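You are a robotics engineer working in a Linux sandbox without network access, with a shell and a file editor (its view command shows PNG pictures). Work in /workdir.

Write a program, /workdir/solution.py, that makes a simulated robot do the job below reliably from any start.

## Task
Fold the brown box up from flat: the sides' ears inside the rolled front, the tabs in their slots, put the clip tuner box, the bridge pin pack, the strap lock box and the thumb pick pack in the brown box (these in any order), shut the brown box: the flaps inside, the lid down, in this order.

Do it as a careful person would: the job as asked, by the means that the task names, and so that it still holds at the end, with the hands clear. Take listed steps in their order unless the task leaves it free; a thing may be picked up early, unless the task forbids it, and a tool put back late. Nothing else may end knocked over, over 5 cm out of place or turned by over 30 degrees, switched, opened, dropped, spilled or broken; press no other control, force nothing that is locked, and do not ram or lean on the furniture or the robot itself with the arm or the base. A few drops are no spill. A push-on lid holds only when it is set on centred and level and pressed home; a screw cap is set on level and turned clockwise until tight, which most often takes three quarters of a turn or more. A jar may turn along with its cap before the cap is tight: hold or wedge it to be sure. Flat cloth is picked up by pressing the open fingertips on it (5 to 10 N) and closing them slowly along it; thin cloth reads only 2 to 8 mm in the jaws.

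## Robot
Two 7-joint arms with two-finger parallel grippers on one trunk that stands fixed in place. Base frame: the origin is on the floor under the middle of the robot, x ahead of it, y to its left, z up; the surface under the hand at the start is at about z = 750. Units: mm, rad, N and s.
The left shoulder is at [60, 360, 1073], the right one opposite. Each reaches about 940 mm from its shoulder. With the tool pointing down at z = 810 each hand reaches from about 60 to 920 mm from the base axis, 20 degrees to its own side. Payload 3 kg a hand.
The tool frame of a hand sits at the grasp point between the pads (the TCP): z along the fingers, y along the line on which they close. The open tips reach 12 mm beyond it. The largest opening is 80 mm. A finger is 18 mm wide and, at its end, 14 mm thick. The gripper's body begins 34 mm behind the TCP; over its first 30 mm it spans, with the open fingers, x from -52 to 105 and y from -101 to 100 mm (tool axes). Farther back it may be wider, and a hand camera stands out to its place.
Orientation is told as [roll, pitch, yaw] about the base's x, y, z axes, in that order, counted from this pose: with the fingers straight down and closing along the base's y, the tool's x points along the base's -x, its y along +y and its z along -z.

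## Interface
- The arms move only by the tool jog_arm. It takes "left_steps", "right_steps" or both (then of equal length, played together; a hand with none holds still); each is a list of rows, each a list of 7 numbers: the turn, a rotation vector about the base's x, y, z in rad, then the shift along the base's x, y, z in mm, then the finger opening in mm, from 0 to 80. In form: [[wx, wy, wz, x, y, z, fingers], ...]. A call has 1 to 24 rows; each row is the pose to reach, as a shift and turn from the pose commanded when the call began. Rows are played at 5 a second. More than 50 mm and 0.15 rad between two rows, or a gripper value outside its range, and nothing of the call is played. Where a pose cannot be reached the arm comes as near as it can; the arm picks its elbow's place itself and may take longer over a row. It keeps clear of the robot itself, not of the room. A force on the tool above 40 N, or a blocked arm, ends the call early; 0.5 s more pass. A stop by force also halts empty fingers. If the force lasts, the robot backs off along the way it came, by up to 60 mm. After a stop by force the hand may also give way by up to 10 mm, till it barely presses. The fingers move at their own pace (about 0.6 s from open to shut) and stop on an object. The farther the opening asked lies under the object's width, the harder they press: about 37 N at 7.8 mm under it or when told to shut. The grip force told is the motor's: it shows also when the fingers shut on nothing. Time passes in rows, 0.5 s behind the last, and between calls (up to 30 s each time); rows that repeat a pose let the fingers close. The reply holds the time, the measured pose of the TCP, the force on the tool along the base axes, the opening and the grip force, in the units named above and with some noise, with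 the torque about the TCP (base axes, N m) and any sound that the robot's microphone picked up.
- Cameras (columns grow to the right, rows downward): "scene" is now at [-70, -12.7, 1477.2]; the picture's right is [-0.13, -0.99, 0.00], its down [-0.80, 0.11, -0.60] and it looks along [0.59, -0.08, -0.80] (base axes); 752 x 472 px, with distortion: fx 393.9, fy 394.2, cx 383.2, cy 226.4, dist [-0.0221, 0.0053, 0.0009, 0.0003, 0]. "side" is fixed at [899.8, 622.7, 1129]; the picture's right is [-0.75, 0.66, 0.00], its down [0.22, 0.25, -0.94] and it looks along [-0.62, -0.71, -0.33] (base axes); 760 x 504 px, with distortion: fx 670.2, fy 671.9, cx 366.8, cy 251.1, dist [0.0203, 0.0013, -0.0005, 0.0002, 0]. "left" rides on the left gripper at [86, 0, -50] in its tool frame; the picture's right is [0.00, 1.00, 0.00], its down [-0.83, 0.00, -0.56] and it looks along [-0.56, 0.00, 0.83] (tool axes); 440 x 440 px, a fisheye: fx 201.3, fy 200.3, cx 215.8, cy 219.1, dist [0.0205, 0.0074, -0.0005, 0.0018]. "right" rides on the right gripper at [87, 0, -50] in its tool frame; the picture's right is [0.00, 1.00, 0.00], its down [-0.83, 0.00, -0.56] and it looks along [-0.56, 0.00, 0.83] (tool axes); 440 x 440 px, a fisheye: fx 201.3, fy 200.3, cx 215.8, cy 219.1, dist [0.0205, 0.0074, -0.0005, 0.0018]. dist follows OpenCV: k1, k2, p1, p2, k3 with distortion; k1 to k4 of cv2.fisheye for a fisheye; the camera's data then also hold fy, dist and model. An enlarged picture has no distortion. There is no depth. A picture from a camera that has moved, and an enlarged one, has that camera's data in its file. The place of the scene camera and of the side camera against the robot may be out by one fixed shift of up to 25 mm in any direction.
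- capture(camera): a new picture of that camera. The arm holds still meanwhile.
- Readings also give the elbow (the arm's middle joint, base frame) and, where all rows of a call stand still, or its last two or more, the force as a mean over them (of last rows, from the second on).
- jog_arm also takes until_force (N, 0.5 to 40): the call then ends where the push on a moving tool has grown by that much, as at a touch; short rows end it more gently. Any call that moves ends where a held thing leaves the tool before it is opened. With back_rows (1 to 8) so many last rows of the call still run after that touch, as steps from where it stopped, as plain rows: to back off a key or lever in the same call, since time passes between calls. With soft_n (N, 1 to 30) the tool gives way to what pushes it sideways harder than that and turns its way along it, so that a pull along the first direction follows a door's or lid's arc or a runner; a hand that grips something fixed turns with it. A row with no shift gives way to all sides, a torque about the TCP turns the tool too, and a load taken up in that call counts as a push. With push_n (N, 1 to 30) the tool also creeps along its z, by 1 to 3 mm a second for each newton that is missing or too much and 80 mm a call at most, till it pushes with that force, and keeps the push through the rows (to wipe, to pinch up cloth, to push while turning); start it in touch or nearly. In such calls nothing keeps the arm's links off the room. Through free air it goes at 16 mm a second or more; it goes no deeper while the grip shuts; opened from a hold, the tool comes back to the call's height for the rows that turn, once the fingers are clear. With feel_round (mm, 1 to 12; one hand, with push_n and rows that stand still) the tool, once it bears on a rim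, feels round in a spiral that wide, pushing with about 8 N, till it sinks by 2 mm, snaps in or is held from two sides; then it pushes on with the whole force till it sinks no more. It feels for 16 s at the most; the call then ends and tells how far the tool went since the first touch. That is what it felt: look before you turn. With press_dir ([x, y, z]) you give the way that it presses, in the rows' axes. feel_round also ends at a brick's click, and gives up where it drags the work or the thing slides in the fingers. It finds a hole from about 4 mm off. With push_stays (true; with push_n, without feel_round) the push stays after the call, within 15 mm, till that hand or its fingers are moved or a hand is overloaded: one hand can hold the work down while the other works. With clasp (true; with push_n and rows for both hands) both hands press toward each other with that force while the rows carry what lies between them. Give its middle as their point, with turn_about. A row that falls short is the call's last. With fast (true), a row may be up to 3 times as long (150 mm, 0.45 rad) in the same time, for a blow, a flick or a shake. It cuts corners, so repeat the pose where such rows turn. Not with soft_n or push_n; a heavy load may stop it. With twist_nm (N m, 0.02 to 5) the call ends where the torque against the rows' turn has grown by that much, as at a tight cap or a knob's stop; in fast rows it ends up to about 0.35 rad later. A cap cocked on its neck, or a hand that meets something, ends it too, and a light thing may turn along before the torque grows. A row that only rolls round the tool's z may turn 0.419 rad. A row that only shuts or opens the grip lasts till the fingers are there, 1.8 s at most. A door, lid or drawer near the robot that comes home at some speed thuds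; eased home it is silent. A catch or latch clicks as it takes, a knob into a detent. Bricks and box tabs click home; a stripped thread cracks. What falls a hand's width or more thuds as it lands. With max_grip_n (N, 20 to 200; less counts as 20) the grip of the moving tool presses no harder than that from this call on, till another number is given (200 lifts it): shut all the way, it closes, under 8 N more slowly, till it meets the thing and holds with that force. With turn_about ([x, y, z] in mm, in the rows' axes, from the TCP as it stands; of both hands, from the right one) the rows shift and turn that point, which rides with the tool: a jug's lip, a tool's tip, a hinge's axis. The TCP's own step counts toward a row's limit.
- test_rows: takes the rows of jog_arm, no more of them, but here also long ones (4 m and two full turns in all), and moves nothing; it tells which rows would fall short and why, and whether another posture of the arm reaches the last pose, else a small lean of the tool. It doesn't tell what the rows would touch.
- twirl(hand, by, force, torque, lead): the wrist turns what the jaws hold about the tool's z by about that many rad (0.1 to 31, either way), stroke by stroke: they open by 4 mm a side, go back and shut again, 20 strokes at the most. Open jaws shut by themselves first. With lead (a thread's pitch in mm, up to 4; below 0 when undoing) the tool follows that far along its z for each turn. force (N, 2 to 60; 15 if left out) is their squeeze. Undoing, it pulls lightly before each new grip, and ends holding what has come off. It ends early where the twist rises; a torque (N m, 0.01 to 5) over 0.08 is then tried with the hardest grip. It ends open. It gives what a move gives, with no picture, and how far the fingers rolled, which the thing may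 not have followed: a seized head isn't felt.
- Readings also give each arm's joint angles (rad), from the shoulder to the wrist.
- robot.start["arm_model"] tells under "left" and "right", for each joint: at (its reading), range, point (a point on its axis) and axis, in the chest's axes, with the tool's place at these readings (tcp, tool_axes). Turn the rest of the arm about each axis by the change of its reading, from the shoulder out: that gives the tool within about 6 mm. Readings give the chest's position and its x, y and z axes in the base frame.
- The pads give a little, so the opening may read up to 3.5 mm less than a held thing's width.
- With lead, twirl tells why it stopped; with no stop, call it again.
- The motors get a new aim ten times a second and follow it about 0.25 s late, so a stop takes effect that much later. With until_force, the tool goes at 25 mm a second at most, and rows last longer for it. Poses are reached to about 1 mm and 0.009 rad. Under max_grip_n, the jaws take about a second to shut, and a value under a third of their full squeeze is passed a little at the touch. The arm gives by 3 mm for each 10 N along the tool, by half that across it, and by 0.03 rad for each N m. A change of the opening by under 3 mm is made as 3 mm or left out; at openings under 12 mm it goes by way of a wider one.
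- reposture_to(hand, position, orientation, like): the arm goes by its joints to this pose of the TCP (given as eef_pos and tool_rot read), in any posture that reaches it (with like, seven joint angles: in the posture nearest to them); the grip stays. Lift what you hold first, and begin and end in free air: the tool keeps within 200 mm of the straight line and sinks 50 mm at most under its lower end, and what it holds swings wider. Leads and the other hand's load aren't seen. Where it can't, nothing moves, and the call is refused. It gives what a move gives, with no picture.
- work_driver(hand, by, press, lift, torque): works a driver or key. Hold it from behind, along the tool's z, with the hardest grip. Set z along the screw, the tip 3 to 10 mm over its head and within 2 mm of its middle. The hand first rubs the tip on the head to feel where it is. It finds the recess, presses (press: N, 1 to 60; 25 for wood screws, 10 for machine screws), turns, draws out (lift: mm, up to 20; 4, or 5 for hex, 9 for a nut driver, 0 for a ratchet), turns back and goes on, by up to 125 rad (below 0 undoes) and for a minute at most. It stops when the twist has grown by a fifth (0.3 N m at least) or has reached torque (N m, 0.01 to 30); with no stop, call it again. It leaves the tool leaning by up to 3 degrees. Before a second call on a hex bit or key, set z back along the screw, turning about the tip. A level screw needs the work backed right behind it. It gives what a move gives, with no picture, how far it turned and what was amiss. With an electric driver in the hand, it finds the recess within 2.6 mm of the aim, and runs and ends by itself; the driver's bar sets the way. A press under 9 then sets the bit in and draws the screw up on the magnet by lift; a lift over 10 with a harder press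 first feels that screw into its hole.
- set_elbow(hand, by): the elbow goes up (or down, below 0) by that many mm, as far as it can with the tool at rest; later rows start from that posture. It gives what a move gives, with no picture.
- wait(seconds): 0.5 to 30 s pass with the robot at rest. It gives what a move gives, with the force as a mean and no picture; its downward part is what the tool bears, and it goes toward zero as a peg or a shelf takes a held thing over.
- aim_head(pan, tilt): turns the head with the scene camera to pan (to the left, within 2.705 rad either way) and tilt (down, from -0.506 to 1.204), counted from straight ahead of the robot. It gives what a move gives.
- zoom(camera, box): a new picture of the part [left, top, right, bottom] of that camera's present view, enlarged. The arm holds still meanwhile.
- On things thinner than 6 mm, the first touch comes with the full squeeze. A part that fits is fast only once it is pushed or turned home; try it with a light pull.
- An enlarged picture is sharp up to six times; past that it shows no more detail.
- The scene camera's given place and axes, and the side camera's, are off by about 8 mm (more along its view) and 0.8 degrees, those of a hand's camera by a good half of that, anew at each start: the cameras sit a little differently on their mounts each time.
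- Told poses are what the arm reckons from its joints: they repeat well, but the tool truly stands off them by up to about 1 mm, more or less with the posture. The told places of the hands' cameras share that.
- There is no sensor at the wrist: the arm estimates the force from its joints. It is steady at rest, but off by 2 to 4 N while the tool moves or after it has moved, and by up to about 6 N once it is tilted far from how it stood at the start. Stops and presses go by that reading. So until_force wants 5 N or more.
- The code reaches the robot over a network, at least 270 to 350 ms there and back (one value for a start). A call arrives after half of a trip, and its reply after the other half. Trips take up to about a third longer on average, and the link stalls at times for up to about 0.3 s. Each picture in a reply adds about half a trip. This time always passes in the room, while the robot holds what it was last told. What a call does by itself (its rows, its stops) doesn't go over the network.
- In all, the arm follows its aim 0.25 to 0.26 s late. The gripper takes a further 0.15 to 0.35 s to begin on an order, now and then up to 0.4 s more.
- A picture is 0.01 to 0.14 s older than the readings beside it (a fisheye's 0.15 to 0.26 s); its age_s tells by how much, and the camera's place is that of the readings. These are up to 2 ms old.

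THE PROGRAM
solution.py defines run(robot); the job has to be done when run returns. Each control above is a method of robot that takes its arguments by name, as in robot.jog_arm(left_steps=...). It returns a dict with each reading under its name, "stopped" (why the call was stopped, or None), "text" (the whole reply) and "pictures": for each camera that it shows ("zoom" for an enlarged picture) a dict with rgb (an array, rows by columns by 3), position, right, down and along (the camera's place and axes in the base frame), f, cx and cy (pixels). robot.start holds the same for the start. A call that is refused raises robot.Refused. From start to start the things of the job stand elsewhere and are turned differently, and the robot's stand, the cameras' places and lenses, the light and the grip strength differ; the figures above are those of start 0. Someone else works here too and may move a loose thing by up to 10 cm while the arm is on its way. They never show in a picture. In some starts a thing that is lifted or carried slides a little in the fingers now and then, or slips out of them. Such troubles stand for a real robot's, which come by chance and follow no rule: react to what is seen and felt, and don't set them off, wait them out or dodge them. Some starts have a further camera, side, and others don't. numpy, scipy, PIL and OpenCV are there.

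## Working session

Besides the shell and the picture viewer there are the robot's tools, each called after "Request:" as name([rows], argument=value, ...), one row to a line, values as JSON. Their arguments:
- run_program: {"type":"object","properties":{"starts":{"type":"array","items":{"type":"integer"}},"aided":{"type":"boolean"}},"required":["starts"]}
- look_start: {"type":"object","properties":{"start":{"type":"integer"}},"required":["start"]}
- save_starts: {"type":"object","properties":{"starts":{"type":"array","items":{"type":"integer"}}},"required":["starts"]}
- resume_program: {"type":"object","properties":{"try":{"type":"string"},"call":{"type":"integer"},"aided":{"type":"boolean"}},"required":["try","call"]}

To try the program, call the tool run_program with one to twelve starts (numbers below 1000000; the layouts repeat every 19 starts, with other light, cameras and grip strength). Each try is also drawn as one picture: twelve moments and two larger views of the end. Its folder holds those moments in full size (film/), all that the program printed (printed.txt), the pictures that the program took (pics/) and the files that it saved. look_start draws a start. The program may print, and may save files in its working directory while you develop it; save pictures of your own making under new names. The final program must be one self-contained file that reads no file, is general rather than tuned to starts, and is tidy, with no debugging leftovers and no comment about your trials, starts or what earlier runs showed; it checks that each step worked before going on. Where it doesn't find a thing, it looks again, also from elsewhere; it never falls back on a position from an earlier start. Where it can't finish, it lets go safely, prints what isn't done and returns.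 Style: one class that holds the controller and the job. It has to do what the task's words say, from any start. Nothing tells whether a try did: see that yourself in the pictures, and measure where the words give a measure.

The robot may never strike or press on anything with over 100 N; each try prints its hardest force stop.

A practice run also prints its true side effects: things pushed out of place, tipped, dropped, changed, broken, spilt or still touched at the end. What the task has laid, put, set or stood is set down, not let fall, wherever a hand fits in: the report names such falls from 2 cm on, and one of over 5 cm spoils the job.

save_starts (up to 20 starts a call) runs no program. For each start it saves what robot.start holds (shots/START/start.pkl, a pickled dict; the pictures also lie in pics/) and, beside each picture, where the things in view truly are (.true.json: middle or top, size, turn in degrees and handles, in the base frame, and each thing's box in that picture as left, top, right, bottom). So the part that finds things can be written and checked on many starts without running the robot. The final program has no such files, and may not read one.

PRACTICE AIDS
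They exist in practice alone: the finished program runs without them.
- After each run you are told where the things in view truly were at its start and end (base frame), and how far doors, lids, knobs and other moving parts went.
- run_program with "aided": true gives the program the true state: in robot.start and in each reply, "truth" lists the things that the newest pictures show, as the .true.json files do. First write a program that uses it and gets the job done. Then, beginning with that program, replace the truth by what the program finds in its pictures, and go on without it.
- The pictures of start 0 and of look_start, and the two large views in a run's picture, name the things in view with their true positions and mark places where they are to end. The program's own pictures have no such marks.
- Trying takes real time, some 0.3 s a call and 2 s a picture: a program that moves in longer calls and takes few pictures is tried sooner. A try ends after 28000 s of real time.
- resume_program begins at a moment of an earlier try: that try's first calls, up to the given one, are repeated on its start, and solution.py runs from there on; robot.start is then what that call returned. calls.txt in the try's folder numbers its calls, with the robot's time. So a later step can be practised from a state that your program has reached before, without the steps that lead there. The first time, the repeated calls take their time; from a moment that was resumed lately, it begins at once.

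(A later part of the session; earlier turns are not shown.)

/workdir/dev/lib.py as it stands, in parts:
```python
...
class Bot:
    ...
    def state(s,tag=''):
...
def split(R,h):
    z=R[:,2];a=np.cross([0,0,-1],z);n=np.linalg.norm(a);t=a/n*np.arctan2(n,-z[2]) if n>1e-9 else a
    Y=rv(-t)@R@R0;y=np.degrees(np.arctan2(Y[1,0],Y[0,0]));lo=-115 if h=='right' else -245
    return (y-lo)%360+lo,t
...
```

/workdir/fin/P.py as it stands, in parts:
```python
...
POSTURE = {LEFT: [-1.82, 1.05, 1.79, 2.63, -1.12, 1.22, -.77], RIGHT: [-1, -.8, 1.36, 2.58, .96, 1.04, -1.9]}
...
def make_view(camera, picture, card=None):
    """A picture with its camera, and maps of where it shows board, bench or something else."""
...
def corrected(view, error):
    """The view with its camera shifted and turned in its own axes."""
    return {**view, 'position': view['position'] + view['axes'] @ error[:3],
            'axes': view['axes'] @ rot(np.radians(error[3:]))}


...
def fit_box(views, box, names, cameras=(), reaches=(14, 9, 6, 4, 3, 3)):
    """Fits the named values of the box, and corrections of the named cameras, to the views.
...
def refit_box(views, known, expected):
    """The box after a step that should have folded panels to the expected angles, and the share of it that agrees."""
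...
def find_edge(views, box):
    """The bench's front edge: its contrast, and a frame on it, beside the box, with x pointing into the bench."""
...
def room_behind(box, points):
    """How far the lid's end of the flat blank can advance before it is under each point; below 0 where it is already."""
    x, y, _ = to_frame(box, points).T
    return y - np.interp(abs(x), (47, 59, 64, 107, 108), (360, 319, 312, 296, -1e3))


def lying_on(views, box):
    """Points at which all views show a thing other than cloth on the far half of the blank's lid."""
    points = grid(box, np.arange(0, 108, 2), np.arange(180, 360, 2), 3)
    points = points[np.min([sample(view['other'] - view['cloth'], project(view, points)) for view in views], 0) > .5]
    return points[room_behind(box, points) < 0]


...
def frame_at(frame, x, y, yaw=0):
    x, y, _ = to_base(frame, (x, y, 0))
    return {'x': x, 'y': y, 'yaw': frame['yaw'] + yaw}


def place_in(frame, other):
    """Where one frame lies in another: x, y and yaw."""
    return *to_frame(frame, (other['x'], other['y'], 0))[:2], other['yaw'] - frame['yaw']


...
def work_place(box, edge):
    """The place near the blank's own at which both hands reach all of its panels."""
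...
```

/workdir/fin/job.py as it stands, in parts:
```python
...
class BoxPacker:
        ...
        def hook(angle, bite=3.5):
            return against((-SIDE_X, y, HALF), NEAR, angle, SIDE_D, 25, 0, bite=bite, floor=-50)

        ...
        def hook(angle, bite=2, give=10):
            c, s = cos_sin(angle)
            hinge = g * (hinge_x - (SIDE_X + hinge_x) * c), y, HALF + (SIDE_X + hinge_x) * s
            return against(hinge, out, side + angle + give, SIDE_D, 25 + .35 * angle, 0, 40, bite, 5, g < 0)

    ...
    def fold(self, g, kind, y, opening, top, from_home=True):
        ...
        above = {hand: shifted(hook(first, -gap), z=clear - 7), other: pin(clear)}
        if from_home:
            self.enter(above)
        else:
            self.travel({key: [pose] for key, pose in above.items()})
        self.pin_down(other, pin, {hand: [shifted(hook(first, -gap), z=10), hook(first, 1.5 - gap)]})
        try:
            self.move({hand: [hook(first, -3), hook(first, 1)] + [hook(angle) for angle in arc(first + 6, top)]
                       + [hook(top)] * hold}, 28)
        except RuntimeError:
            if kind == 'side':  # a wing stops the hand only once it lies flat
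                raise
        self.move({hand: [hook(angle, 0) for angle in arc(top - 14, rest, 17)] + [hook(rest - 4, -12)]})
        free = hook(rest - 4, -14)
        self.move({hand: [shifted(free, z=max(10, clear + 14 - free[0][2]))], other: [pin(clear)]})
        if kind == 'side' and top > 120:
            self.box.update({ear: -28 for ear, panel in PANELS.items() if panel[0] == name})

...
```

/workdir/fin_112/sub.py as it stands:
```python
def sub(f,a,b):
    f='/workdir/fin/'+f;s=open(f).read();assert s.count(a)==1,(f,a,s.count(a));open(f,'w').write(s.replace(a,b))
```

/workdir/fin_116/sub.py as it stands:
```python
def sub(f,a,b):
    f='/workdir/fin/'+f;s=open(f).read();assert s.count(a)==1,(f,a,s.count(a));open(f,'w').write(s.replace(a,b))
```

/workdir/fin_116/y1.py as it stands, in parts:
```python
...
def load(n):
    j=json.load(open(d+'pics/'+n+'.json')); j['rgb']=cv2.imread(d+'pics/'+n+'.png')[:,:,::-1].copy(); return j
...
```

```bash
cd /workdir/fin; cat pose.py; cat mk.sh; cat dev.py
```

```text
# ---------------------------------------------------------------- poses of a hand

def tool(yaw=0, lean=0, toward=0):
    """Tool axes: fingers down and turned by yaw, the hand's body then leaned toward a bearing."""
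    return rz(toward) @ ry(lean) @ rz(yaw - toward) @ DOWN


def facing(out, lean):
    """Tool axes with the camera and the lean toward a bearing, and the fingers spread across it."""
    return tool(out + 180, lean, out)


def yaw_and_lean(hand, axes):
    """Tool axes as a yaw within the wrist's range and a lean as a rotation vector."""
    axis = np.cross(-UP, axes[:, 2])
    lean = axis * np.arctan2(np.linalg.norm(axis), -axes[2, 2]) / (np.linalg.norm(axis) + 1e-12)
    upright, lowest = rot(-lean) @ axes @ DOWN, -115 if hand == RIGHT else -255
    return (np.degrees(np.arctan2(upright[1, 0], upright[0, 0])) - lowest) % 360 + lowest, lean


def at(point, axes, spot, opening):
    """The pose that puts a spot of the tool at a point."""
    return vec(*point) - axes @ spot, axes, opening


def tips(x, y, out, lean, opening, z):
    """The pose with the fingertips over a point and their lowest edge at height z."""
    return at((x, y, z + 7 * abs(cos_sin(lean)[1])), facing(out, lean), (0, 0, 12), opening)


def against(hinge, out, angle, depth, lean, opening, overlap=14, bite=3.5, floor=2.5, flip=False):
    """The pose with the fingers' sides on the outer face of a panel that rises at an angle.

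    The tips reach past the panel's edge by overlap, press in by bite and stay above floor.
    With flip, the camera is on the panel's side of the hand.
    """
    outward, (c, s), (cl, sl) = vec(*cos_sin(out), 0), cos_sin(angle), cos_sin(lean)
    along, normal = c * outward + s * UP, s * outward - c * UP
    finger, across = sl * outward + cl * UP, cl * outward - sl * UP
    if angle < 90 - lean:
        point = hinge + depth * along + HALF * normal - overlap * finger - bite * outward / cl
    else:
        point = hinge + (depth - overlap) * along + (HALF - bite + max(0, -15 * across @ normal)) * normal
    point = point + finger * max(0, floor - (point + 16 * across)[2]) / cl
    return at(point, tool(out if flip else out + 180, lean, out), (8.8 if flip else -8.8, 0, 12), opening)


def shifted(pose, x=0, y=0, z=0):
    return pose[0] + (x, y, z), *pose[1:]


def opened(pose, opening):
    return *pose[:2], opening


def hinged(pose, y, angle, z=HALF):
    """The pose turned about a hinge that runs along x."""
    return (0, y, z) + rx(angle) @ (pose[0] - (0, y, z)), rx(angle) @ pose[1], pose[2]


def in_base(frame, pose):
    return to_base(frame, pose[0]), rz(frame['yaw']) @ pose[1], pose[2]


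def in_frame(frame, pose):
    return to_frame(frame, pose[0]), rz(-frame['yaw']) @ pose[1], pose[2]


def arc(first, last, step=13):
    return np.linspace(first, last, int(np.ceil(abs(last - first) / step)) + 1)


FRONT_GRIP = vec(0, -88.3, 32), tool(), 0
SIDE_GRIP = vec(69.5, -60, 40), facing(FRONT, 30), 0


def roomy(hand, frame, pose, reach=340):
    """The pose, moved away from the robot if the arm would be cramped there."""
    x, y, _ = to_frame(frame, (*SHOULDER[hand], 0)) - pose[0]
    return shifted(pose, max(0, x + np.sqrt(max(0, reach ** 2 - y ** 2))))


def home(hand, frame):
    """The pose from which a hand looks at the box from its own end."""
    if hand == RIGHT:
        return roomy(hand, frame, tips(40, -190, FRONT, 0, 80, 180))
    return roomy(hand, frame, tips(40, 390 - 2 * max(0, reach_to(hand, frame, 40, 390) - 730), BACK, 0, 80, 180))


def waypoint(hand, frame, pose):
    """An upright pose between a hand's home and a pose, clear of the other hand's way."""
    (x, y, z), axes, opening = pose
    if hand == RIGHT:
        x, y = .6 * vec(x, y) + .4 * home(hand, frame)[0][:2]
    else:
        x, y = x + 25 * np.sign(x), min(y + 170, home(hand, frame)[0][1])
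    return roomy(hand, frame, (vec(x, y, max(z, 120) + 20), tool(yaw_and_lean(hand, axes)[0]), opening))


def on_flap(pose, flap, lid, pull=0):
    """A pose on the flat flap, carried along as the flap folds and as the lid rises and is pulled outward."""
    return hinged(shifted(hinged(pose, FLAP_Y, flap), y=pull), BACK_Y, lid)


def flap_grip(opening=0, back=0):
    return vec(0, FLAP_Y + 27 + back, HALF), rx(-90) @ tool(), opening


def on_lid(angle, distance, out=0):
    """A point of the lid, at a distance from its hinge, when it has swung up by an angle."""
    wall, along = vec(0, *cos_sin(min(90, .68 * angle))), vec(0, *cos_sin(angle))
    return (0, BACK_Y, HALF) + (LID_Y - BACK_Y) * wall + distance * along + out * vec(0, along[2], -along[1])


def on_top(angle, lean, distance=71, astride=True):
    """The pose with one fingertip on the back of the lid and the other one behind it, or with both together."""
    point = on_lid(angle, distance, HALF + max(0, 15.3 * cos_sin(180 - angle - lean)[1]))
    return at(point, tool(0, lean, BACK), (0, -40, 12), 80) if astride else at(point, facing(BACK, lean), (8.8, 0, 12), 0)


def fingertip(out, y, z, lean):
    """The pose with the shut fingers coming from the front or the back, their leading edge at a point."""
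    return at((0, y, z), facing(out, lean), (-8.8, 0, 12), 0)


# ---------------------------------------------------------------- room on the bench

def frame_at(frame, x, y, yaw=0):
    x, y, _ = to_base(frame, (x, y, 0))
    return {'x': x, 'y': y, 'yaw': frame['yaw'] + yaw}


def place_in(frame, other):
    """Where one frame lies in another: x, y and yaw."""
    return *to_frame(frame, (other['x'], other['y'], 0))[:2], other['yaw'] - frame['yaw']


def distance(frame, other):
    return np.hypot(frame['x'] - other['x'], frame['y'] - other['y'])


def reach_to(hand, frame, x=0, y=0):
    return np.linalg.norm(to_base(frame, (x, y, 0))[:2] - SHOULDER[hand])


def swept(frames):
    """Points of the flat blank at each of its places."""
    points = np.vstack([*[points[::2, 0] for points in BORDERS.values()], np.linspace((0, -90, 0), (0, 310, 0), 12)])
    return np.concatenate([to_base(frame, points) for frame in frames])


def with_room(frame):
    """Places of the blank that together cover the room which the fingers need round it."""
    return [frame_at(frame, x, y) for x in (-25, 0, 25) for y in (-15, 15)]


def meets(points, frame, length, width):
    """Whether one of the points lies in a rectangle round a frame."""
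    return np.any(np.all(np.abs(to_frame(frame, points)[:, :2]) < (length / 2, width / 2), 1))


def beside_blank(hand, contact, gap, z):
    """The pose with the fingertips a gap off their contact on the outline of the flat blank."""
    x, y = contact
    return tips(x + gap * np.sign(x), y, FRONT if hand == RIGHT else BACK, -12 * (hand == LEFT and x < 0), 0, z)


def behind_blank(shift, x, gap, z):
    """The pose with two fingertips on the end of the flat blank from which it is shifted lengthwise, x off their place."""
    return tips(x, -209.3 - gap, FRONT, 0, 60, z) if shift > 0 else tips(x - 8, 364.8 + gap, BACK, 0, 44, z)


def fingertips(frame, pose, margin=0):
    """Points of the base frame that cover the fingertips of a pose and a margin round them."""
    place, axes, opening = pose
    ys = opening / 2 + arc(-margin, 16 + margin, 3)
    return to_base(frame, place + vec(*product(arc(-9 - margin, 9 + margin, 3), (*ys, *-ys), [12])) @ axes.T)


def hooking_range(edge):
    """How far from the bench's edge the box may lie for a finger to get under its near side, clear of the robot's stand."""
    return np.clip(307 - edge['x'], 80, 95), 102


def slide_plan(box, edge):
    """The blank's places as it is pushed sideways to the edge, and the pairs of contacts that can do it.

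    Friction acts as if at y = 55 with a radius of gyration of 180.
    """
    def side(force):
        return 1 if force > -1100 else -1

    x, y, yaw = place_in(edge, frame_at(box, 0, 55))
    push, twist = (x + 1 - np.mean(hooking_range(edge))) / cos_sin(yaw / 2)[0], np.radians(yaw) * 180 ** 2
    dx, dy = push * vec(*cos_sin(yaw / 2))
    frames = [frame_at(frame_at(edge, x - k * dx, y - k * dy, (1 - k) * yaw), 0, -55) for k in np.linspace(0, 1, 6)]
    return frames, [{LEFT: (left[0] * side((55 - right[1]) * push - twist), left[1]),
                     RIGHT: (right[0] * side((left[1] - 55) * push + twist), right[1])}
                    for left in CONTACTS[LEFT] for right in CONTACTS[RIGHT] if left[1] - right[1] > 145]


def work_place(box, edge):
    """The place near the blank's own at which both hands reach all of its panels."""
    def strain(frame):
        return sum(max(0, excess) ** 2 for excess in (
            reach_to(LEFT, frame, 40, 390) - 740, reach_to(RIGHT, frame, 0, 240) - 770, -110 - frame['y'],
            325 - reach_to(LEFT, frame, -77, 225), 297 - reach_to(RIGHT, frame, -115, -125),
            345 - reach_to(RIGHT, frame, 0, -195)))

    y = place_in(edge, slide_plan(box, edge)[0][-1])[1]
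    x = np.clip(405 + min(to_frame(edge, (*SHOULDER[hand], 0))[0] for hand in HANDS), 100, 160)
    return frame_at(edge, x, y + min(range(-200, 201, 10), key=lambda k: strain(frame_at(edge, x, y + k)) + 2 * abs(k)))


def needed_lean(hand, place):
    """How far a hand has to lean away from its shoulder to reach a place on the bench."""
    return 4 * round(np.interp(reach_to(hand, place), (NEAREST[hand] - 85, NEAREST[hand], 755, 857), (28, 0, 0, -24)) / 4)


def outward_yaw(hand, place):
    return np.degrees(np.arctan2(place['y'] - SHOULDER[hand][1], place['x'] - SHOULDER[hand][0]))


def grips_on(name, good, yaw, lean):
    """The two frames on one of the goods, the one nearer to a yaw first, in which the fingers close along y."""
    length, width, _ = GOODS[name][0]
    quarters = sorted(range(-6, 7), key=lambda k: abs(good['yaw'] + 90 * k - yaw))[:2]
    return [{**good, 'yaw': good['yaw'] + 90 * k, 'lean': lean, 'across': (width, length)[k % 2],
             'along': (length, width)[k % 2]} for k in quarters]


def over_good(grip, z, opening):
    """In a grip frame, the pose that holds one of the goods at height z."""
    return vec(0, 0, 19 + z), tool(0, grip['lean'], FAR), opening


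def cramps(points, grip, length=24):
    """Whether one of the points lies where the fingers or the gripper's body go in a grip frame."""
    place, axes, _ = over_good(grip, 0, 0)
    x, y, z = ((to_frame(grip, points) - place) @ axes).T
    return meets(points, grip, length, grip['across'] + 52) or np.any((abs(x) < 45) & (abs(y) < 110) & (z < -37))


def good_outline(name, good):
    return to_base(good, border(good_corners(name, {'x': 0, 'y': 0, 'yaw': 0})[:, :2], 6)[:, 0])
#!/bin/bash
# mk.sh            -> final program;  mk.sh dev ["python lines"] -> with the logging subclass
cd /workdir/fin; cat geo.py see.py pose.py job.py > P.py
if [ "$1" = dev ]; then (cat P.py dev.py; echo "$2") > ../solution.py; else cp P.py ../solution.py; fi
python3 -c "import ast;ast.parse(open('/workdir/solution.py').read())"; wc -l ../solution.py


# ================================================================ development only
import glob, pickle, time, traceback, json
cv2.setNumThreads(1)
AB = lambda n: ''.join(w[0] if len(n.split()) > 1 else w[:2] for w in n.split())


def tname(n):
    n = n.replace('brown box ', '').replace('right ', 'far ').replace('left ', 'near ').replace('lid wing', 'wing')
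    return {'front wall': 'front', 'wall top': 'top', 'inner wall': 'inner', 'back wall': 'back', 'lid flap': 'flap'}.get(n, n)


class Spy:
    def __init__(s, robot, job):
        s.r, s.job, s.start, s.Refused = robot, job, robot.start, robot.Refused

    def __getattr__(s, name):
        def call(**kw):
            try:
                r = getattr(s.r, name)(**kw)
            except s.Refused as e:
                s.job.log('  REFUSED', name, str(e)[:200]); raise
            s.job.saw(name, kw, r)
            return r
        return call


class Dev(BoxPacker):
    STOP = SRC = None; SHOTS = ()

    def PRE(s): s.look({})

    def __init__(s, robot):
        s.f = open('log.txt', 'w'); s.T = {}; s.fresh = set(); s.finished = []; s.hist = {}; s.now = 0; s.peak = {}; s.touches = []; s.looks = []; s.pics = []; s.scams = {}; s.n = 0
        start = robot.start
        if 'left_eef_pos' not in start: start = robot.start = robot.wait(seconds=.5)
        super().__init__(Spy(robot, s))
        s.saw('start', {}, start)
        if start['time_s'] > .6:
            key = (start['time_s'], *start['left_eef_pos'], *start['right_eef_pos'])
            for f in sorted(glob.glob('/workdir/runs/*/state.pkl'))[::-1]:
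                try: H = pickle.load(open(f, 'rb'))
                except Exception: continue
                k = [k for k in H if np.abs(np.subtract(k, key)).max() < .6]
                if k:
                    s.__dict__.update(H[k[-1]]); s.log('resumed', f[-28:], s.finished[-1:]); s.views = [s.view(h) for h in HANDS]; break
            else:
                H = pickle.load(open(f'/workdir/runs/{s.SRC}/state.pkl', 'rb')); aims = s.aims
                s.__dict__.update([v for k, v in H.items() if k[0] <= start['time_s']][-1]); s.aims = aims
                s.log('resumed loosely', s.finished[-1:]); s.PRE()
        s.skip = list(s.finished)

    def log(s, *a):
        print(*[np.round(x, 1) if isinstance(x, (np.ndarray, float)) else x for x in a], file=s.f, flush=True)

    def saw(s, name, kw, r):
        s.now = r.get('time_s', s.now)
        for t in r.get('truth') or []:
            if r.get('pictures'): s.T[tname(t['name'])] = t; s.fresh.add(tname(t['name']))
        for c, p in (r.get('pictures') or {}).items():
            if c in HANDS: s.pics.append((c, {**p, 'rgb': cv2.imencode('.png', p['rgb'])[1]}))
            elif c != 'zoom': s.scams[c] = {**p, 'rgb': np.zeros(p['rgb'].shape[:2] + (0,))}
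        for h in HANDS:
            if h + '_ft_force' in r: s.peak[h] = max(s.peak.get(h, 0), np.linalg.norm(r[h + '_ft_force']))
        if 'right_joint angles' in r: s.q2 = min(getattr(s, 'q2', 9), r['right_joint angles'][1])
        extra = [l[:170] for l in r['text'].split('\n') if 'out of reach' in l or l.startswith('heard')]
        if name == 'set_elbow': extra.append(f"elbow {kw['hand']} {kw['by']:.0f} -> {r[kw['hand'] + '_elbow']}")
        if r.get('stopped') and not ('until_force' in kw and 'limit' not in r['stopped']): extra.append(r['stopped'][:90])
        if extra:
            where = [f.name + ':' + str(f.lineno) for f in traceback.extract_stack() if f.name not in ('call', 'saw', 'play', 'move', 'travel', 'logged', 'ease_elbows')][-1]
            s.log('  !', s.now, where, *extra)
            if s.box and not extra[0].startswith('heard'): s.hands(r)

    def hands(s, r=None):
        r = r or s.reading
        s.log('    ', *[f"{h[0]}{np.round(to_frame(s.box, r[h + '_eef_pos'])).astype(int)} w{r[h + '_width']} F{np.round(rz(-s.box['yaw']) @ r[h + '_ft_force']).astype(int)} q{np.round(r[h + '_joint angles'], 1)}" for h in HANDS])

    def shot(s, name, p=(0, 60, 50), half=300):
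        c = 'side' if 'side' in s.scams else 'scene'; cam = s.scams[c]; P = to_base(s.box, p)
        u, v = project({**cam, 'axes': np.array([cam['right'], cam['down'], cam['along']]).T}, P)
        k = half * cam['f'] / np.linalg.norm(P - cam['position']); H, W = cam['rgb'].shape[:2]
        s.fresh = set()
        try: r = s.robot.zoom(camera=c, box=[int(max(0, u - k)), int(max(0, v - k * H / W)), int(min(W, u + k)), int(min(H, v + k * H / W))])
        except s.robot.Refused: return
        s.n += 1; cv2.imwrite(f'v_{s.n:02d}{name}.jpg', r['pictures']['zoom']['rgb'][:, :, ::-1])
        b = s.T.get('brown box')
        s.log('  shot', s.n, name, *[f"{AB(n)}={s.T[n]['now']:.0f}" for n in PANELS if n in s.fresh and 'now' in s.T[n]], b and np.round(to_frame(s.box, b['centre'])), b and b['yaw'] - round(s.box['yaw']))

    def move(s, *a, **k):
        super().move(*a, **k)
        who = traceback.extract_stack()[-2].name
        if who in s.SHOTS: s.shot(who[:9]); s.hands()
        if who == 'fold' and len(a[0]) == 1 and k.get('step', (a + (0,))[1]) == 28 and 'near wing' in s.box: s.shot('fold', (-30, 230 if 'near side' in s.box and s.box['near wing'] < 60 else 0, 20), 130)
        if who == 'fold_flap' and list(a[0]) == [LEFT] and s.width(LEFT) > 45 and len(a[0][LEFT]) == 1:
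            p, axes, _ = s.aim(LEFT); s.shot('flap', p, 120); t = s.T.get('flap')
            s.log('  flap', 'flap' in s.fresh, t and (to_frame(s.box, t['centre']) - p) @ axes)

    def true_box(s):
        b = s.T.get('brown box')
        if not b or 'brown box' not in s.fresh: return None
        return {'x': b['centre'][0], 'y': b['centre'][1], 'yaw': b['yaw'], **{n: s.T[n]['now'] for n in PANELS if n in s.fresh and 'now' in s.T[n]}}

    def report(s, before, expected):
        t = s.true_box(); x, y, yaw = place_in(s.edge, s.box)
        o = [f'at({x:.0f},{s.box["y"]:.0f},{yaw:.1f})']
        if before: o.append('moved(%.0f,%.0f,%.1f)' % place_in(before, s.box))
        if t: o.append('err(%.1f,%.1f,%.1f)' % place_in(t, s.box))
        o += [f"{AB(n)}={s.box.get(n, 0):.0f}" + (f"/{t[n]:.0f}" if t and n in t else '') for n in PANELS if n in expected or t and n in t and abs(t[n] - s.box.get(n, 0)) > 9]
        s.log('  look', s.now, *o, f'q{LAST[0]:.2f}', 'F%.0f,%.0f' % (s.peak[LEFT], s.peak[RIGHT]), f'q2={s.q2:.2f}' * (s.q2 < -1.6), *s.touches); s.touches = []; s.q2 = 9; s.peak = {h: 0 for h in HANDS}

    def look(s, expected):
        s.fresh = set(); before = dict(s.box)
        try: super().look(expected)
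        finally:
            s.looks.append(dict(pics=s.pics[-len(s.views):], before=before, expected=expected, truth=s.true_box(), T=dict(s.T), errors=s.errors, card=s.card, box=dict(s.box))); s.pics = []
            pickle.dump(s.looks, open('looks.pkl', 'wb')); s.report(before, expected)

    def spot(s, name, views, around=None, reach=300):
        old = s.goods.get(name); ok = super().spot(name, views, around, reach); t = s.T.get(name); g = s.goods.get(name)
        e = t and g and (*place_in({'x': t['centre'][0], 'y': t['centre'][1], 'yaw': 0}, g)[:2], (g['yaw'] - t['yaw'] + 90) % 180 - 90)
        if around is not None or not ok and not old or ok and old and np.hypot(*place_in(old, g)[:2]) > 15 or e and name in s.fresh and np.hypot(*e[:2]) > 8:
            s.log('  spot', AB(name), ok, reach, f'{BEST[0]:.2f}', g and 'at(%.0f,%.0f,%.0f)' % place_in(s.box, g), e and 'err(%.1f,%.1f,%.1f)' % e, '' if name in s.fresh else 'stale')
        BEST[0] = 0
        return ok

    def carry(s, name, grip, target, floor=0):
        if not floor: s.log('  park', AB(name), 'from(%.0f,%.0f,%.0f)' % place_in(s.box, grip), 'to(%.0f,%.0f,%.0f)' % place_in(s.box, target), 'lean%.0f' % grip['lean'])
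        return super().carry(name, grip, target, floor)

    def skim(s, fingers):
        z = super().skim(fingers); s.log('  skim', *map(float, z.values())); return z

    def touching(s, hand, level):
        s.touches.append(f"{hand[0]}{level - s.height(hand) + s.rise[hand]:+.1f}/{s.reading[hand + '_ft_force'][2]:.0f}N"); return super().touching(hand, level)

    def push_sideways(s):
        s.log('  contacts', *s.contacts().values()); super().push_sideways()

    def survey(s):
        if s.work: return
        super().survey(); s.report(None, {})
        s.log('  edge', np.array(place_in({'x': 0, 'y': 0, 'yaw': s.edge['yaw']}, s.edge)[0]), float(s.edge['yaw']), 'work(%.0f,%.0f)' % (s.work['x'], s.work['y']), len(s.goods))
        s.mark('survey')

    def mark(s, what):
        s.finished.append(what); l = s.reading = s.robot.wait(seconds=.5)
        s.hist[(l['time_s'], *l['left_eef_pos'], *l['right_eef_pos'])] = pickle.loads(pickle.dumps({k: getattr(s, k) for k in ('aims', 'errors', 'box', 'edge', 'work', 'card', 'goods', 'clicks', 'rise', 'bumps', 'overlying', 'posture', 'finished', 'T', 'scams')}))
        pickle.dump(s.hist, open('state.pkl', 'wb')); s.log('MARK', l['time_s'], what)

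    def achieve(s, what, done, step, expected=None, attempts=3):
        key = what + ' ' + ','.join(map(str, (expected or {}).values()))
        if 'clear' in what: key = None
        if key in s.skip: s.skip.remove(key); return
        if 'roll' in what and s.clicks: return
        def logged():
            try: step()
            except RuntimeError as e:
                s.log('  TROUBLE', str(e)[:80]); s.hands(); s.shot('trouble'); raise
        super().achieve(what, done, logged, expected, attempts)
        if key: s.mark(key)
        if s.STOP and s.STOP in (key or ''): raise SystemExit


LAST, BEST, _fit, _good = [0], [0], fit_box, find_good
def fit_box(*a, **k):
    r = _fit(*a, **k); LAST[0] = r[2]; return r
def find_good(*a, **k):
    r = _good(*a, **k); BEST[0] = max(BEST[0], r[0]); return r


def run(robot):
    job = Dev(robot)
    try: job.run()
    except SystemExit: pass
    except Exception: job.log(traceback.format_exc())
    if job.box: job.shot('end')
    job.log('END', job.now, round(time.process_time()))
```

```bash
cd /workdir; ls runs/117_start252/pics | grep png | head -12; cat runs/117_start252/pics/$(ls runs/117_start252/pics | grep right.json | sed -n 2p); echo; cd fin; grep -n -A14 "^def make_view" see.py geo.py; grep -n -E "^(POSTURE|ELBOW_OUT|NEAREST|SHOULDER|SIDE_X)" geo.py; grep -n -A32 "^def refit_box" see.py; sed -n 1,12p ../runs/117_start252/calls.txt; head -c 1500 ksim.py
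```

```text
000_left.png
000_right.png
000_scene.png
000_side.png
001_scene.png
003_left.png
004_right.png
011_left.png
012_right.png
015_right.png
028_left.png
029_right.png
{"position": [271.6, -132.0, 1090.4], "right": [0.0026, 1.0, -0.0011], "down": [0.8266, -0.0015, 0.5628], "along": [0.5628, -0.0023, -0.8266], "f": 201.3, "cx": 215.8, "cy": 219.1, "fy": 200.3, "dist": [0.0205, 0.0074, -0.0005, 0.0018], "model": "fisheye", "age_s": 0.222}
see.py:128:def make_view(camera, picture, card=None):
see.py-129-    """A picture with its camera, and maps of where it shows board, bench or something else."""
see.py-130-    view = {key: picture[key] for key in ('f', 'fy', 'cx', 'cy', 'model', 'dist') if key in picture}
see.py-131-    rgb = cv2.GaussianBlur(picture['rgb'].astype(np.float32), (0, 0), .7)
see.py-132-    rows, columns = np.indices(rgb.shape[:2])
see.py-133-    seen = np.ones(rgb.shape[:2], bool)
see.py-134-    if camera in HANDS:
see.py-135-        seen = ((np.hypot(columns - view['cx'], rows - view['cy']) < .475 * len(rgb))
see.py-136-                & (rows < view['cy'] + .65 * view['f']))
see.py-137-    colours, lit = chroma(rgb), seen & (rgb.max(2) > 30)
see.py-138-    if card is None:
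see.py-139-        card = card_colour(colours[::2, ::2][lit[::2, ::2]])
see.py-140-    wood = card - CARD_FROM_WOOD
see.py-141-    tones = np.vstack([np.linspace(card, wood, 6), np.linspace(wood + (.05, 0), wood + GLARE_FROM_WOOD, 5)])
see.py-142-    gaps = np.array([np.hypot(*np.moveaxis(colours - tone, -1, 0)) for tone in tones])
21:SIDE_X, WING_X, EAR_Y = 68.6, 64.5, 88.2
26:SHOULDER = {LEFT: (60, 360), RIGHT: (60, -360)}
27:NEAREST = {LEFT: 345, RIGHT: 320}                  # how near to its shoulder an upright hand can work
29:POSTURE = {LEFT: [-1.82, 1.05, 1.79, 2.63, -1.12, 1.22, -.77], RIGHT: [-1, -.8, 1.36, 2.58, .96, 1.04, -1.9]}
30:ELBOW_OUT = [1.9, -.9, -1.5, 2.45, -1, 1.07, -.6]  # the right arm, swung away from the lid and the left arm
258:def refit_box(views, known, expected):
259-    """The box after a step that should have folded panels to the expected angles, and the share of it that agrees."""
260-    fits = []
261-    for reach, guess in product((0, 130, 300), (expected, {})):
262-        box = {**known, **guess}
263-        if reach:
264-            box = search_box(views, box, reach, 30)
265-        box = fit_box(views, box, ['x', 'y', 'yaw'], reaches=(20, 12, 8, 5))[0]
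266-        box = likeliest(views, box, [{name: k * angle + (1 - k) * known.get(name, 0) for name, angle in expected.items()}
267-                                     for k in arc(1, 0, .1)])
268-        for name, angle in expected.items():
269-            angles = sorted(arc(angle, min(0, known.get(name, 0)), 6), key=lambda a: abs(a - box[name]))
270-            box = likeliest(views, box, [{name: a} for a in angles])
271-        fits.append(fit_box(views, box, ['x', 'y', 'yaw', *expected], reaches=(8, 5, 3, 3))[::2])
272-        if fits[-1][1] > .72:
273-            break
274-    return max(fits, key=lambda fit: fit[1])
275-
276-
277-def lid_gapes(view, box):
278-    """Whether a view shows board in the strip round the shut box that a slightly open lid would cover."""
279-    shut, ajar = (box_mask(view, {**box, **SHUT, 'lid': SHUT['lid'] - angle}) for angle in (0, 9))
280-    strip = ajar * (1 - cv2.dilate(shut, np.ones((3, 3))))
281-    return np.sum(strip * view['card']) > .25 * strip.sum()
282-
283-
284-def find_edge(views, box):
285-    """The bench's front edge: its contrast, and a frame on it, beside the box, with x pointing into the bench."""
286-    def scan(frame, yaws, xs):
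287-        found = []
288-        for yaw in yaws:
289-            turned = {**frame, 'yaw': frame['yaw'] + yaw}
290-            points, rise = grid(turned, xs, np.arange(-280, 600, 8)), 0
1 0.2 s capture
2 3.9 s jog_arm
3 4.2 s capture
4 5.1 s capture
5 9.2 s jog_arm
6 11.5 s jog_arm
7 17.4 s reposture_to
8 20.6 s reposture_to
9 20.9 s capture
10 21.7 s capture
11 40.3 s jog_arm
12 40.6 s capture
"""offline kinematic run of the job: joint margins and arm-arm clearance per step"""
import pickle,glob,json,sys,traceback,importlib
import numpy as np,cv2
import P
from P import *
S0=pickle.load(open('/workdir/shots/0/start.pkl','rb'))
EDGE={0:317,1:367,2:315,3:316,4:266,5:216,6:316,7:266,8:366,9:467,10:217,11:316,12:266,13:316,14:266,15:366,17:216,18:266}
class Arm:
    def __init__(s,h):
        s.h=h;m=S0['arm_model'][h];s.rng=np.array(m['range']);g=-1 if h==LEFT else 1;y=SHOULDER[h][1]
        s.pt=vec((60,y,1073),(60,y,1073),(60,y,1389),(142.5,y,1389),(60,y,1773),(60,y,1773),(-28,y,1880));s.ax=vec((0,0,g),(0,1,0),(0,0,g),(0,1,0),(0,0,g),(0,1,0),(0,0,g));s.tcp=vec(-28,y,1980)
        # capsules: link index (after which joint), ends in the zero pose, radius
        C=[(2,(60,0,1169),(60,0,1319),60),(3,(142,-60,1389),(142,60,1389),60),(4,(60,0,1463),(60,0,1563),60),(4,(60,70,1573),(60,90,1713),28),(5,(60,-10,1773),(60,80,1773),50),
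           (6,(-28,0,1720),(-28,0,1860),44),(6,(-28,-75,1915),(-28,75,1915),30),(6,(20,0,1905),(70,0,1915),18),(0,(60,0,750),(60,0,1073),70),(1,(60,-60,1073),(60,60,1073),60)]
        s.caps=[(k,np.linspace(vec(*a),vec(*b),5)+(0,y,0),r) for k,a,b,r in C];s.rad=np.repeat([c[2] for c in s.caps],5)
    def fk(s,q,full=False):
        R=np.eye(3);t=np.zeros(3);O=[];Z=[];F=[]
        for k in range(7):
            O.append(R@s.pt[k]+t);Z.append(R@s.ax[k]);Q=cv2.Rodrigues(s.ax[k]*q[k])[0];t=t+R@(s.pt[k]-Q@s.pt[k]);R=R@Q;F.append((R,t))
        if full
```

View /workdir/runs/117_start252/pics/179_right.png

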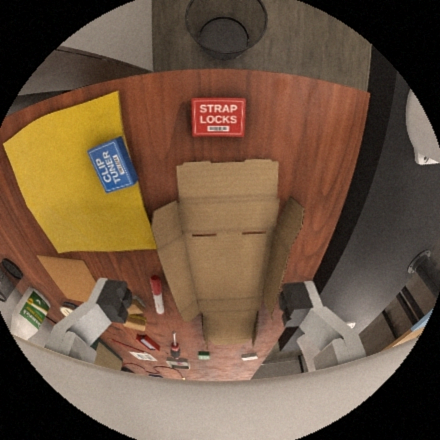

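```bash
cd /workdir/fin; ./mk.sh >/dev/null; cat > rebuild.py <<'EOF'
import json, pickle, os, glob
import numpy as np
from PIL import Image
from P import *
D='/workdir/runs/117_start252/pics/'
def pic(n):
    j=json.load(open(D+n+'.json')); p={k:(np.array(v) if isinstance(v,list) else v) for k,v in j.items()}
    p['rgb']=np.array(Image.open(D+n+'.png').convert('RGB')); return p
views=[make_view(n.split('_')[1],pic(n)) for n in ('003_left','004_right','011_left','012_right')]
box={'x':330,'y':4,'yaw':-17}
box,_,ag=fit_box(views,box,['x','y','yaw'],HANDS,(20,14,12,12))
errors=fit_box(views[2:],box,[],HANDS,(20,12,8,5,3,3))[1]
vs=[corrected(v,errors[v['camera']]) for v in views]
c,edge=find_edge(vs,box); card={v['camera']:v['colour'] for v in views}
over=lying_on(vs[::2],box); work=work_place(frame_at(box,0,min([0,*room_behind(box,over)])),edge)
print(box,ag,edge,work)
b={'x':393,'y':-44,'yaw':3,'near side':40,'far side':50,'near wing':91,'far wing':91}
for l,r,exp in (('165_left','166_right',{'near wing':91,'far wing':91}),('178_left','179_right',{'near side':83}),('193_left','194_right',{'near side':83}),('208_left','209_right',{'near side':83}),('224_left','225_right',{'near side':83})):
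    v=[corrected(make_view(n.split('_')[1],pic(n),card[n.split('_')[1]]),errors[n.split('_')[1]]) for n in (l,r)]
    b,a=refit_box(v,b,exp); print(l,{k:round(float(x),1) for k,x in b.items()},round(a,2))
    if l=='178_left': keep=dict(b)
goods={'clip tuner box':{'x':544,'y':-245,'yaw':-77},'strap lock box':{'x':412,'y':-295,'yaw':180},'bridge pin pack':{'x':290,'y':462,'yaw':-162},'thumb pick pack':{'x':458,'y':434,'yaw':-90}}
work=frame_at(work,0,place_in(work,keep)[1]); print(work)
st=dict(errors=errors,box=keep,edge=edge,work=work,card=card,goods=goods,clicks=0,rise={h:0 for h in HANDS},bumps=[],overlying=over,posture=dict(POSTURE),T={},
 finished=['survey',"bring the blank to the bench's edge ",'fold the near side 44','push the blank back ','fold the far side 16','fold the far side 50','fold the near wing and far wing 91,91'])
os.makedirs('/workdir/runs/rebuilt',exist_ok=True); pickle.dump({(0,0,0,0,0,0,0):st},open('/workdir/runs/rebuilt/state.pkl','wb'))
EOF
time python3 rebuild.py; sed -n 25,200p ksim.py
```

```text
{'x': np.float64(330.935911773451), 'y': np.float64(4.209465363165823), 'yaw': np.float64(-16.507053579099086)} 0.9609004739336493 {'x': np.float64(214.94045419671556), 'y': np.float64(5.236023478312889), 'yaw': np.float64(-0.257053579099086)} {'x': np.float64(374.7250427706364), 'y': np.float64(-43.13655013654831), 'yaw': np.float64(-0.257053579099086)}
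165_left {'x': 381.8, 'y': -41.3, 'yaw': 0.9, 'near side': 40.0, 'far side': 50.0, 'near wing': 91.6, 'far wing': 92.3} 0.92
178_left {'x': 391.9, 'y': -41.8, 'yaw': 2.8, 'near side': 76.1, 'far side': 50.0, 'near wing': 91.6, 'far wing': 92.3} 0.8
193_left {'x': 392.6, 'y': -42.7, 'yaw': 2.9, 'near side': 79.5, 'far side': 50.0, 'near wing': 91.6, 'far wing': 92.3} 0.88
208_left {'x': 393.9, 'y': -43.3, 'yaw': 2.8, 'near side': 80.7, 'far side': 50.0, 'near wing': 91.6, 'far wing': 92.3} 0.87
224_left {'x': 394.7, 'y': -44.1, 'yaw': 3.0, 'near side': 81.2, 'far side': 50.0, 'near wing': 91.6, 'far wing': 92.3} 0.89
{'x': np.float64(374.731174373548), 'y': np.float64(-41.769859921156765), 'yaw': np.float64(-0.257053579099086)}
        for i in range(n):
            a,Q,J=s.fk(q);e=np.r_[(p-a)/300,cv2.Rodrigues(R@Q.T)[0][:,0]];k=np.linalg.norm(e)
            if k<2e-3 and like is None: break
            for _ in range(2):
                H=J.T@np.linalg.inv(J@J.T+1e-3*np.eye(6));d=H@(e*min(1,.12/(k+1e-9)))
                if like is not None and i<n-8: d+=.3*(np.eye(7)-H@J)@(like-q)
                hit=(q+d<s.rng[:,0])|(q+d>s.rng[:,1])
                if not hit.any(): break
                J=J*~hit
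            q=np.clip(q+d,*s.rng.T)
        return q,k
ARM={h:Arm(h) for h in HANDS}
def clearance(q):
    a,b=(ARM[h].fk(q[h],True)[0] for h in HANDS);D=np.linalg.norm(a[:,None]-b[None],axis=2)-ARM[LEFT].rad[:,None]-ARM[RIGHT].rad[None]
    return D.min()
def own(h,q):
    a=ARM[h].fk(q,True)[0];r=ARM[h].rad;return (np.linalg.norm(a[20:40,None]-a[None,40:],axis=2)-r[20:40,None]-r[None,40:]).min()
class Fake:
    class Refused(Exception): pass
    def __init__(s,S):
        s.q={h:np.array(S[h+'_joint angles']) for h in HANDS};s.cmd={h:ARM[h].fk(s.q[h])[:2] for h in HANDS};s.w={h:80 for h in HANDS};s.t=0;s.start=s.reply();s.stat={};s.tag='start';s.nrep=0
    def reply(s):
        r={'stopped':None,'text':'','heard':'click, click' if 'roll' in getattr(s,'tag','') else ''}
        for h in HANDS:
            p,R=s.cmd[h];r.update({h+'_eef_pos':list(p),h+'_tool_rot':list(Rotation.from_matrix(R@DOWN).as_euler('xyz')),h+'_width':s.w[h],h+'_grasp_force':0,h+'_joint angles':list(s.q[h]),h+'_elbow':list(ARM[h].fk(s.q[h],True)[1])})
        return r
    def note(s,err):
        d=s.stat.setdefault(s.tag,{'arms':(999,),'l':(9,),'r':(9,),'own':(999,),'err':(0,),'sing':(9,)});ln=[f.name[:8]+str(f.lineno) for f in traceback.extract_stack() if f.filename.endswith('P.py') and f.name not in('play','move','travel')][-1]
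        d['arms']=min(d['arms'],(round(clearance(s.q)),ln))
        for h in HANDS:
            m=np.minimum(s.q[h]-ARM[h].rng[:,0],ARM[h].rng[:,1]-s.q[h]);d[h[0]]=min(d[h[0]],(round(m.min(),2),int(m.argmin()+1),ln));d['own']=min(d['own'],(round(own(h,s.q[h])),h[0],ln));d['sing']=min(d['sing'],(round(s.q[h][5],2),h[0],ln))
        d['err']=max(d['err'],(round(err*300),ln))
    def jog_arm(s,**k):
        c=dict(s.cmd);rows={h:k[h+'_steps'] for h in HANDS if h+'_steps' in k};n=len(list(rows.values())[0]);s.t+=.85+.2*n;assert n<=24
        last={h:np.zeros(7) for h in rows}
        for i in range(n):
            e=0;moved=False
            for h in rows:
                r=np.array(rows[h][i]);f=3 if k.get('fast') else 1
                assert np.linalg.norm((r-last[h])[3:6])<=50*f and np.linalg.norm(rotvec(rot(r[:3])@rot(last[h][:3]).T))<=.15*f and 0<=r[6]<=80
                moved|=np.abs(r-last[h])[:6].max()>1e-6;last[h]=r
                s.cmd[h]=c[h][0]+r[3:6],rot(r[:3])@c[h][1];s.w[h]=r[6];s.q[h],x=ARM[h].ik(s.q[h],*s.cmd[h]);e=max(e,x)
            if moved: s.note(e)
        return s.reply()
    def reposture_to(s,hand,position,orientation,like):
        s.cmd[hand]=vec(*position),Rotation.from_euler('xyz',orientation).as_matrix()@DOWN;s.q[hand],e=ARM[hand].ik(like,*s.cmd[hand],60,np.array(like));s.t+=4;s.nrep+=1;s.note(e);return s.reply()
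    def set_elbow(s,hand,by):
        A=ARM[hand];q=s.q[hand];z=A.fk(q,True)[1][2]+by
        for _ in range(200):
            n=np.linalg.svd(A.fk(q)[2])[2][-1];e=lambda q:abs(A.fk(q,True)[1][2]-z)
            c=min((A.ik(q+k*n,*s.cmd[hand])[0] for k in(.03,-.03)),key=e)
            if e(c)>=e(q): break
            q=c
        s.q[hand]=q;s.t+=2;s.elb=getattr(s,'elb',[])+[hand[0]+':'+s.tag];s.note(0);return s.reply()
class Dry(BoxPacker):
    def __init__(s,n):
        s.S=pickle.load(open(f'/workdir/shots/{n}/start.pkl','rb'));super().__init__(Fake(s.S));s.n=n;s.fw=None
    def survey(s):
        n=s.n;T={t['name']:t for f in glob.glob(f'/workdir/shots/{n}/pics/*.true.json') for t in json.load(open(f))['things']};f=lambda t:dict(x=t['centre'][0],y=t['centre'][1],yaw=t['yaw'])
        s.box=f(T['brown box']);s.edge=dict(x=EDGE[n],y=s.box['y'],yaw=0) if n in EDGE else frame_at(dict(x=0,y=0,yaw=-44.5),278,398)
        s.overlying=np.zeros((0,3));s.true={g:f(T[g]) for g in GOODS};s.goods=dict(s.true);s.work=work_place(s.box,s.edge);s.go_home()
        v=s.scene=make_view('scene',s.S['pictures']['scene']);f=fit_box([v],search_box([v],s.box,30,3),['x','y','yaw'])[0];v['position']=v['position']+(s.box['x']-f['x'],s.box['y']-f['y'],0)
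        ys=np.arange(-200,-700,-4);w=sample(v['wood'],project(v,grid(s.edge,np.arange(20,280,10),ys))).mean(1);s.end=ys[np.argmax(w<.1)] if (w<.1).any() else -700;s.end=-350 if n==16 else s.end;s.notes=[]
    def look(s,e): s.box.update(e);s.robot.t+=2.5
    def view(s,h): s.robot.t+=.6
    def spot(s,name,*a): s.goods[name]=s.true[name];return True
    def touching(s,*a): return 0
    def lid_is_down(s): return True
    def width(s,h): return getattr(s,'fw',None) or 3
    def height(s,h): return max(.5,super().height(h))
    def free(s,p,*also):
        e=to_frame(s.edge,p);ok=(e[...,0]>2)&(e[...,0]<300)&(e[...,1]>s.end)
        for n,g in s.true.items(): ok&=np.any(np.abs(to_frame(g,p))[...,:2]>vec(*GOODS[n][0][:2])/2+6,-1)
        ok|=(e[...,0]>=300)&(sample(s.scene['wood']+s.scene['card']+s.scene['cloth']*len(also),project(s.scene,p))>.6)
        return ok.mean()
    def lower(s,hand,grip,*a): s.fw=grip['across'];super().lower(hand,grip,*a);return True
    def carry(s,name,grip,target,floor=0):
        if not floor: s.notes.append(name[:5]+'(%.0f,%.0f)>'%place_in(s.edge,grip)[:2]+'(%.0f,%.0f)'%place_in(s.edge,target)[:2]+'L%.0f'%grip['lean'])
        tag=s.robot.tag;s.robot.tag=tag if floor else 'park';h=super().carry(name,grip,target,floor);s.fw=None;s.true[name]=s.goods[name];s.go_home() if not floor else 0;s.robot.tag=tag;return h
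    def push_sideways(s): s.notes.append('C%d,%d'%tuple(c[1]*1 for c in s.contacts().values())+''.join('+-'[int(c[0]<0)] for c in s.contacts().values()));super().push_sideways()
    def achieve(s,what,done,step,expected=None,attempts=3):
        if 'clear' in what:
            for _ in range(8):
                if done(): return
                try: step()
                except RuntimeError as e: s.notes.append('FAIL '+s.blocking()[0][:5]+'(%.0f,%.0f)'%place_in(s.edge,s.goods[s.blocking()[0]])[:2]);raise KeyError
            s.notes.append('LOOP');raise KeyError
        s.robot.tag=('pack' if 'pack' in what else what.replace('fold the ','').replace('the ','')[:14])+str(list((expected or {'':''}).values())[0]);super().achieve(what,done,step,expected,attempts)
def one(n,verbose=False):
    j=Dry(n);o=[]
    with suppress(KeyError): j.run()
    for tag,d in j.robot.stat.items():
        if tag=='start': continue
        bad={k:v for k,v in d.items() if verbose or {'arms':v[0]<ARMS,'l':v[0]<.04,'r':v[0]<.04,'own':v[0]<25,'err':v[0]>2,'sing':v[0]<.05}[k]}
        if bad: o.append(tag+': '+' '.join(k+'='+','.join(map(str,v)) for k,v in bad.items()))
    return f"{n} work({j.work['x']:.0f},{j.work['y']:.0f}) t={j.robot.t:.0f} end={j.end} "+' '.join(j.notes+getattr(j.robot,'elb',[]))+''.join('\n     '+x for x in o)
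ARMS=13
if __name__=='__main__':
    import multiprocessing as mp
    v='-v' in sys.argv;L=[int(a) for a in sys.argv[1:] if a!='-v'] or range(19)
    with mp.Pool(2) as p:
        for r in p.imap(partial(one,verbose=v),L): print(r,flush=True)
real	0m5.492s
user	0m5.058s
sys	0m0.527s
```

```bash
cd /workdir/fin; cat > z1.py <<'EOF'
from sub import sub
sub('job.py', """                       + [hook(top)] * hold}, 28)
""", """                       + [hook(top)] * hold}, 28, slack=35)
""")
EOF
python3 z1.py; ./mk.sh dev "Dev.STOP='far side 83'; Dev.SRC='rebuilt'; Dev.PRE=lambda s: s.look({'near side': 76}); Dev.SHOTS=('pin_down','fold')"
```

```text
1797 ../solution.py
```

Request:
resume_program(try="117_start252", call=147, aided=true)

```text
start 252: the program crashed; ended at 344 s after 5 calls; force stops 0; side effects: order box is still touched; order box back is still touched; picture: runs/118_start252/film.png
truly, at the start (base frame, mm): brown box middle [330.0, 4.0, 751.0], turned -17.0 degrees; clip tuner box middle [317.0, -297.0, 759.0], turned -78.0 degrees; brown box inside top [330.0, 6.0, 753.0], turned -17.0 degrees; bridge pin pack middle [290.0, 462.0, 758.0], turned -162.0 degrees; strap lock box middle [409.0, -273.0, 759.0], turned -159.0 degrees; thumb pick pack middle [458.0, 434.0, 758.0], turned -90.0 degrees; microfibre cloth middle [637.0, -202.0, 753.0], its own corners [[502.0, -90.0, 753.0], [523.0, -328.0, 754.0], [764.0, -309.0, 753.0], [743.0, -71.0, 753.0]], 100% lying open; cross screwdriver middle [545.0, 320.0, 765.0], turned -97.0 degrees; largest hex key middle [626.0, 331.0, 765.0], turned to -0.0 degrees (shut 0.0, open 180.0); second hex key middle [632.0, 336.0, 765.0], turned to -0.0 degrees (shut 0.0,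 open 180.0); third hex key middle [637.0, 342.0, 765.0], turned to -0.0 degrees (shut 0.0, open 180.0); brown box right lid wing middle [476.0, 202.0, 751.0], turned to 0.0 degrees (shut 90.0, open 0.0); folding hex key set middle [635.0, 330.0, 761.0], turned -78.0 degrees; smallest hex key middle [641.0, 348.0, 765.0], turned to -0.0 degrees (shut 0.0, open 180.0); marker pen middle [535.0, 40.0, 759.0], turned -99.0 degrees; felt polishing block middle [630.0, 170.0, 763.0], turned -18.0 degrees
truly, at the end (base frame, mm): brown box middle [384.0, -46.0, 751.0], turned 2.0 degrees; clip tuner box middle [543.0, -245.0, 764.0], turned -77.0 degrees; brown box inside top [384.0, -44.0, 753.0], turned 2.0 degrees; bridge pin pack middle [290.0, 462.0, 758.0], turned -162.0 degrees; strap lock box middle [412.0, -295.0, 759.0], turned 180.0 degrees; thumb pick pack middle [458.0, 434.0, 758.0], turned -90.0 degrees; brown box left side middle [313.0, -48.0, 777.0], turned to 84.9 degrees (shut 90.0, open 0.0); brown box right side middle [471.0, -43.0, 770.0], turned to 46.3 degrees (shut 90.0, open 0.0); brown box back wall middle [381.0, 71.0, 752.0], turned to 1.9 degrees (shut 90.0, open 0.0); brown box right back ear middle [467.0, 73.0, 770.0], turned to 1.2 degrees (shut 90.0, open 0.0); brown box left front ear middle [300.0, -160.0, 775.0], turned to -35.2 degrees (shut 90.0, open 0.0); brown box left back ear middle [294.0, 63.0, 775.0], turned to -35.3 degrees (shut 90.0, open 0.0); marker pen middle [531.0, 41.0, 759.0], turned -94.0 degrees; brown box front wall middle [388.0, -162.0, 752.0], turned to 0.2 degrees (shut 90.0, open 0.0); brown box right front ear middle [474.0, -161.0, 770.0], turned to 0.1 degrees (shut 90.0, open 0.0); brown box wall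 top middle [389.0, -191.0, 752.0], turned to 0.0 degrees (shut 90.0, open 0.0)
truly, parts that move: largest hex key turns from 0 (shut) to 180 (open) degrees: -0 at the start, -0 to -0 on the way, -0 at the end; second hex key turns from 0 (shut) to 180 (open) degrees: -0 at the start, -0 to -0 on the way, -0 at the end; third hex key turns from 0 (shut) to 180 (open) degrees: -0 at the start, -0 to -0 on the way, -0 at the end; brown box right lid wing turns from 90 (shut) to 0 (open) degrees: 0 at the start, 0 to 169.1 on the way, 91.1 at the end; smallest hex key turns from 0 (shut) to 180 (open) degrees: -0 at the start, -0 to -0 on the way, -0 at the end; brown box right front ear turns from 90 (shut) to 0 (open) degrees: -0 at the start, -0 to 0.1 on the way, 0.1 at the end; brown box lid flap turns from 90 (shut) to 0 (open) degrees: 0 at the start, 0 to 0.4 on the way, 0.4 at the end; brown box front wall turns from 90 (shut) to 0 (open) degrees: -0 at the start, -0 to 0.7 on the way, 0.2 at the end
Traceback (most recent call last):
  File "solution.py", line 1794, in run
    if job.box: job.shot('end')
                ~~~~~~~~^^^^^^^
  File "solution.py", line 1697, in shot
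    c = 'side' if 'side' in s.scams else 'scene'; cam = s.scams[c]; P = to_base(s.box, p)
                                                        ~~~~~~~^^^
KeyError: 'scene'
```

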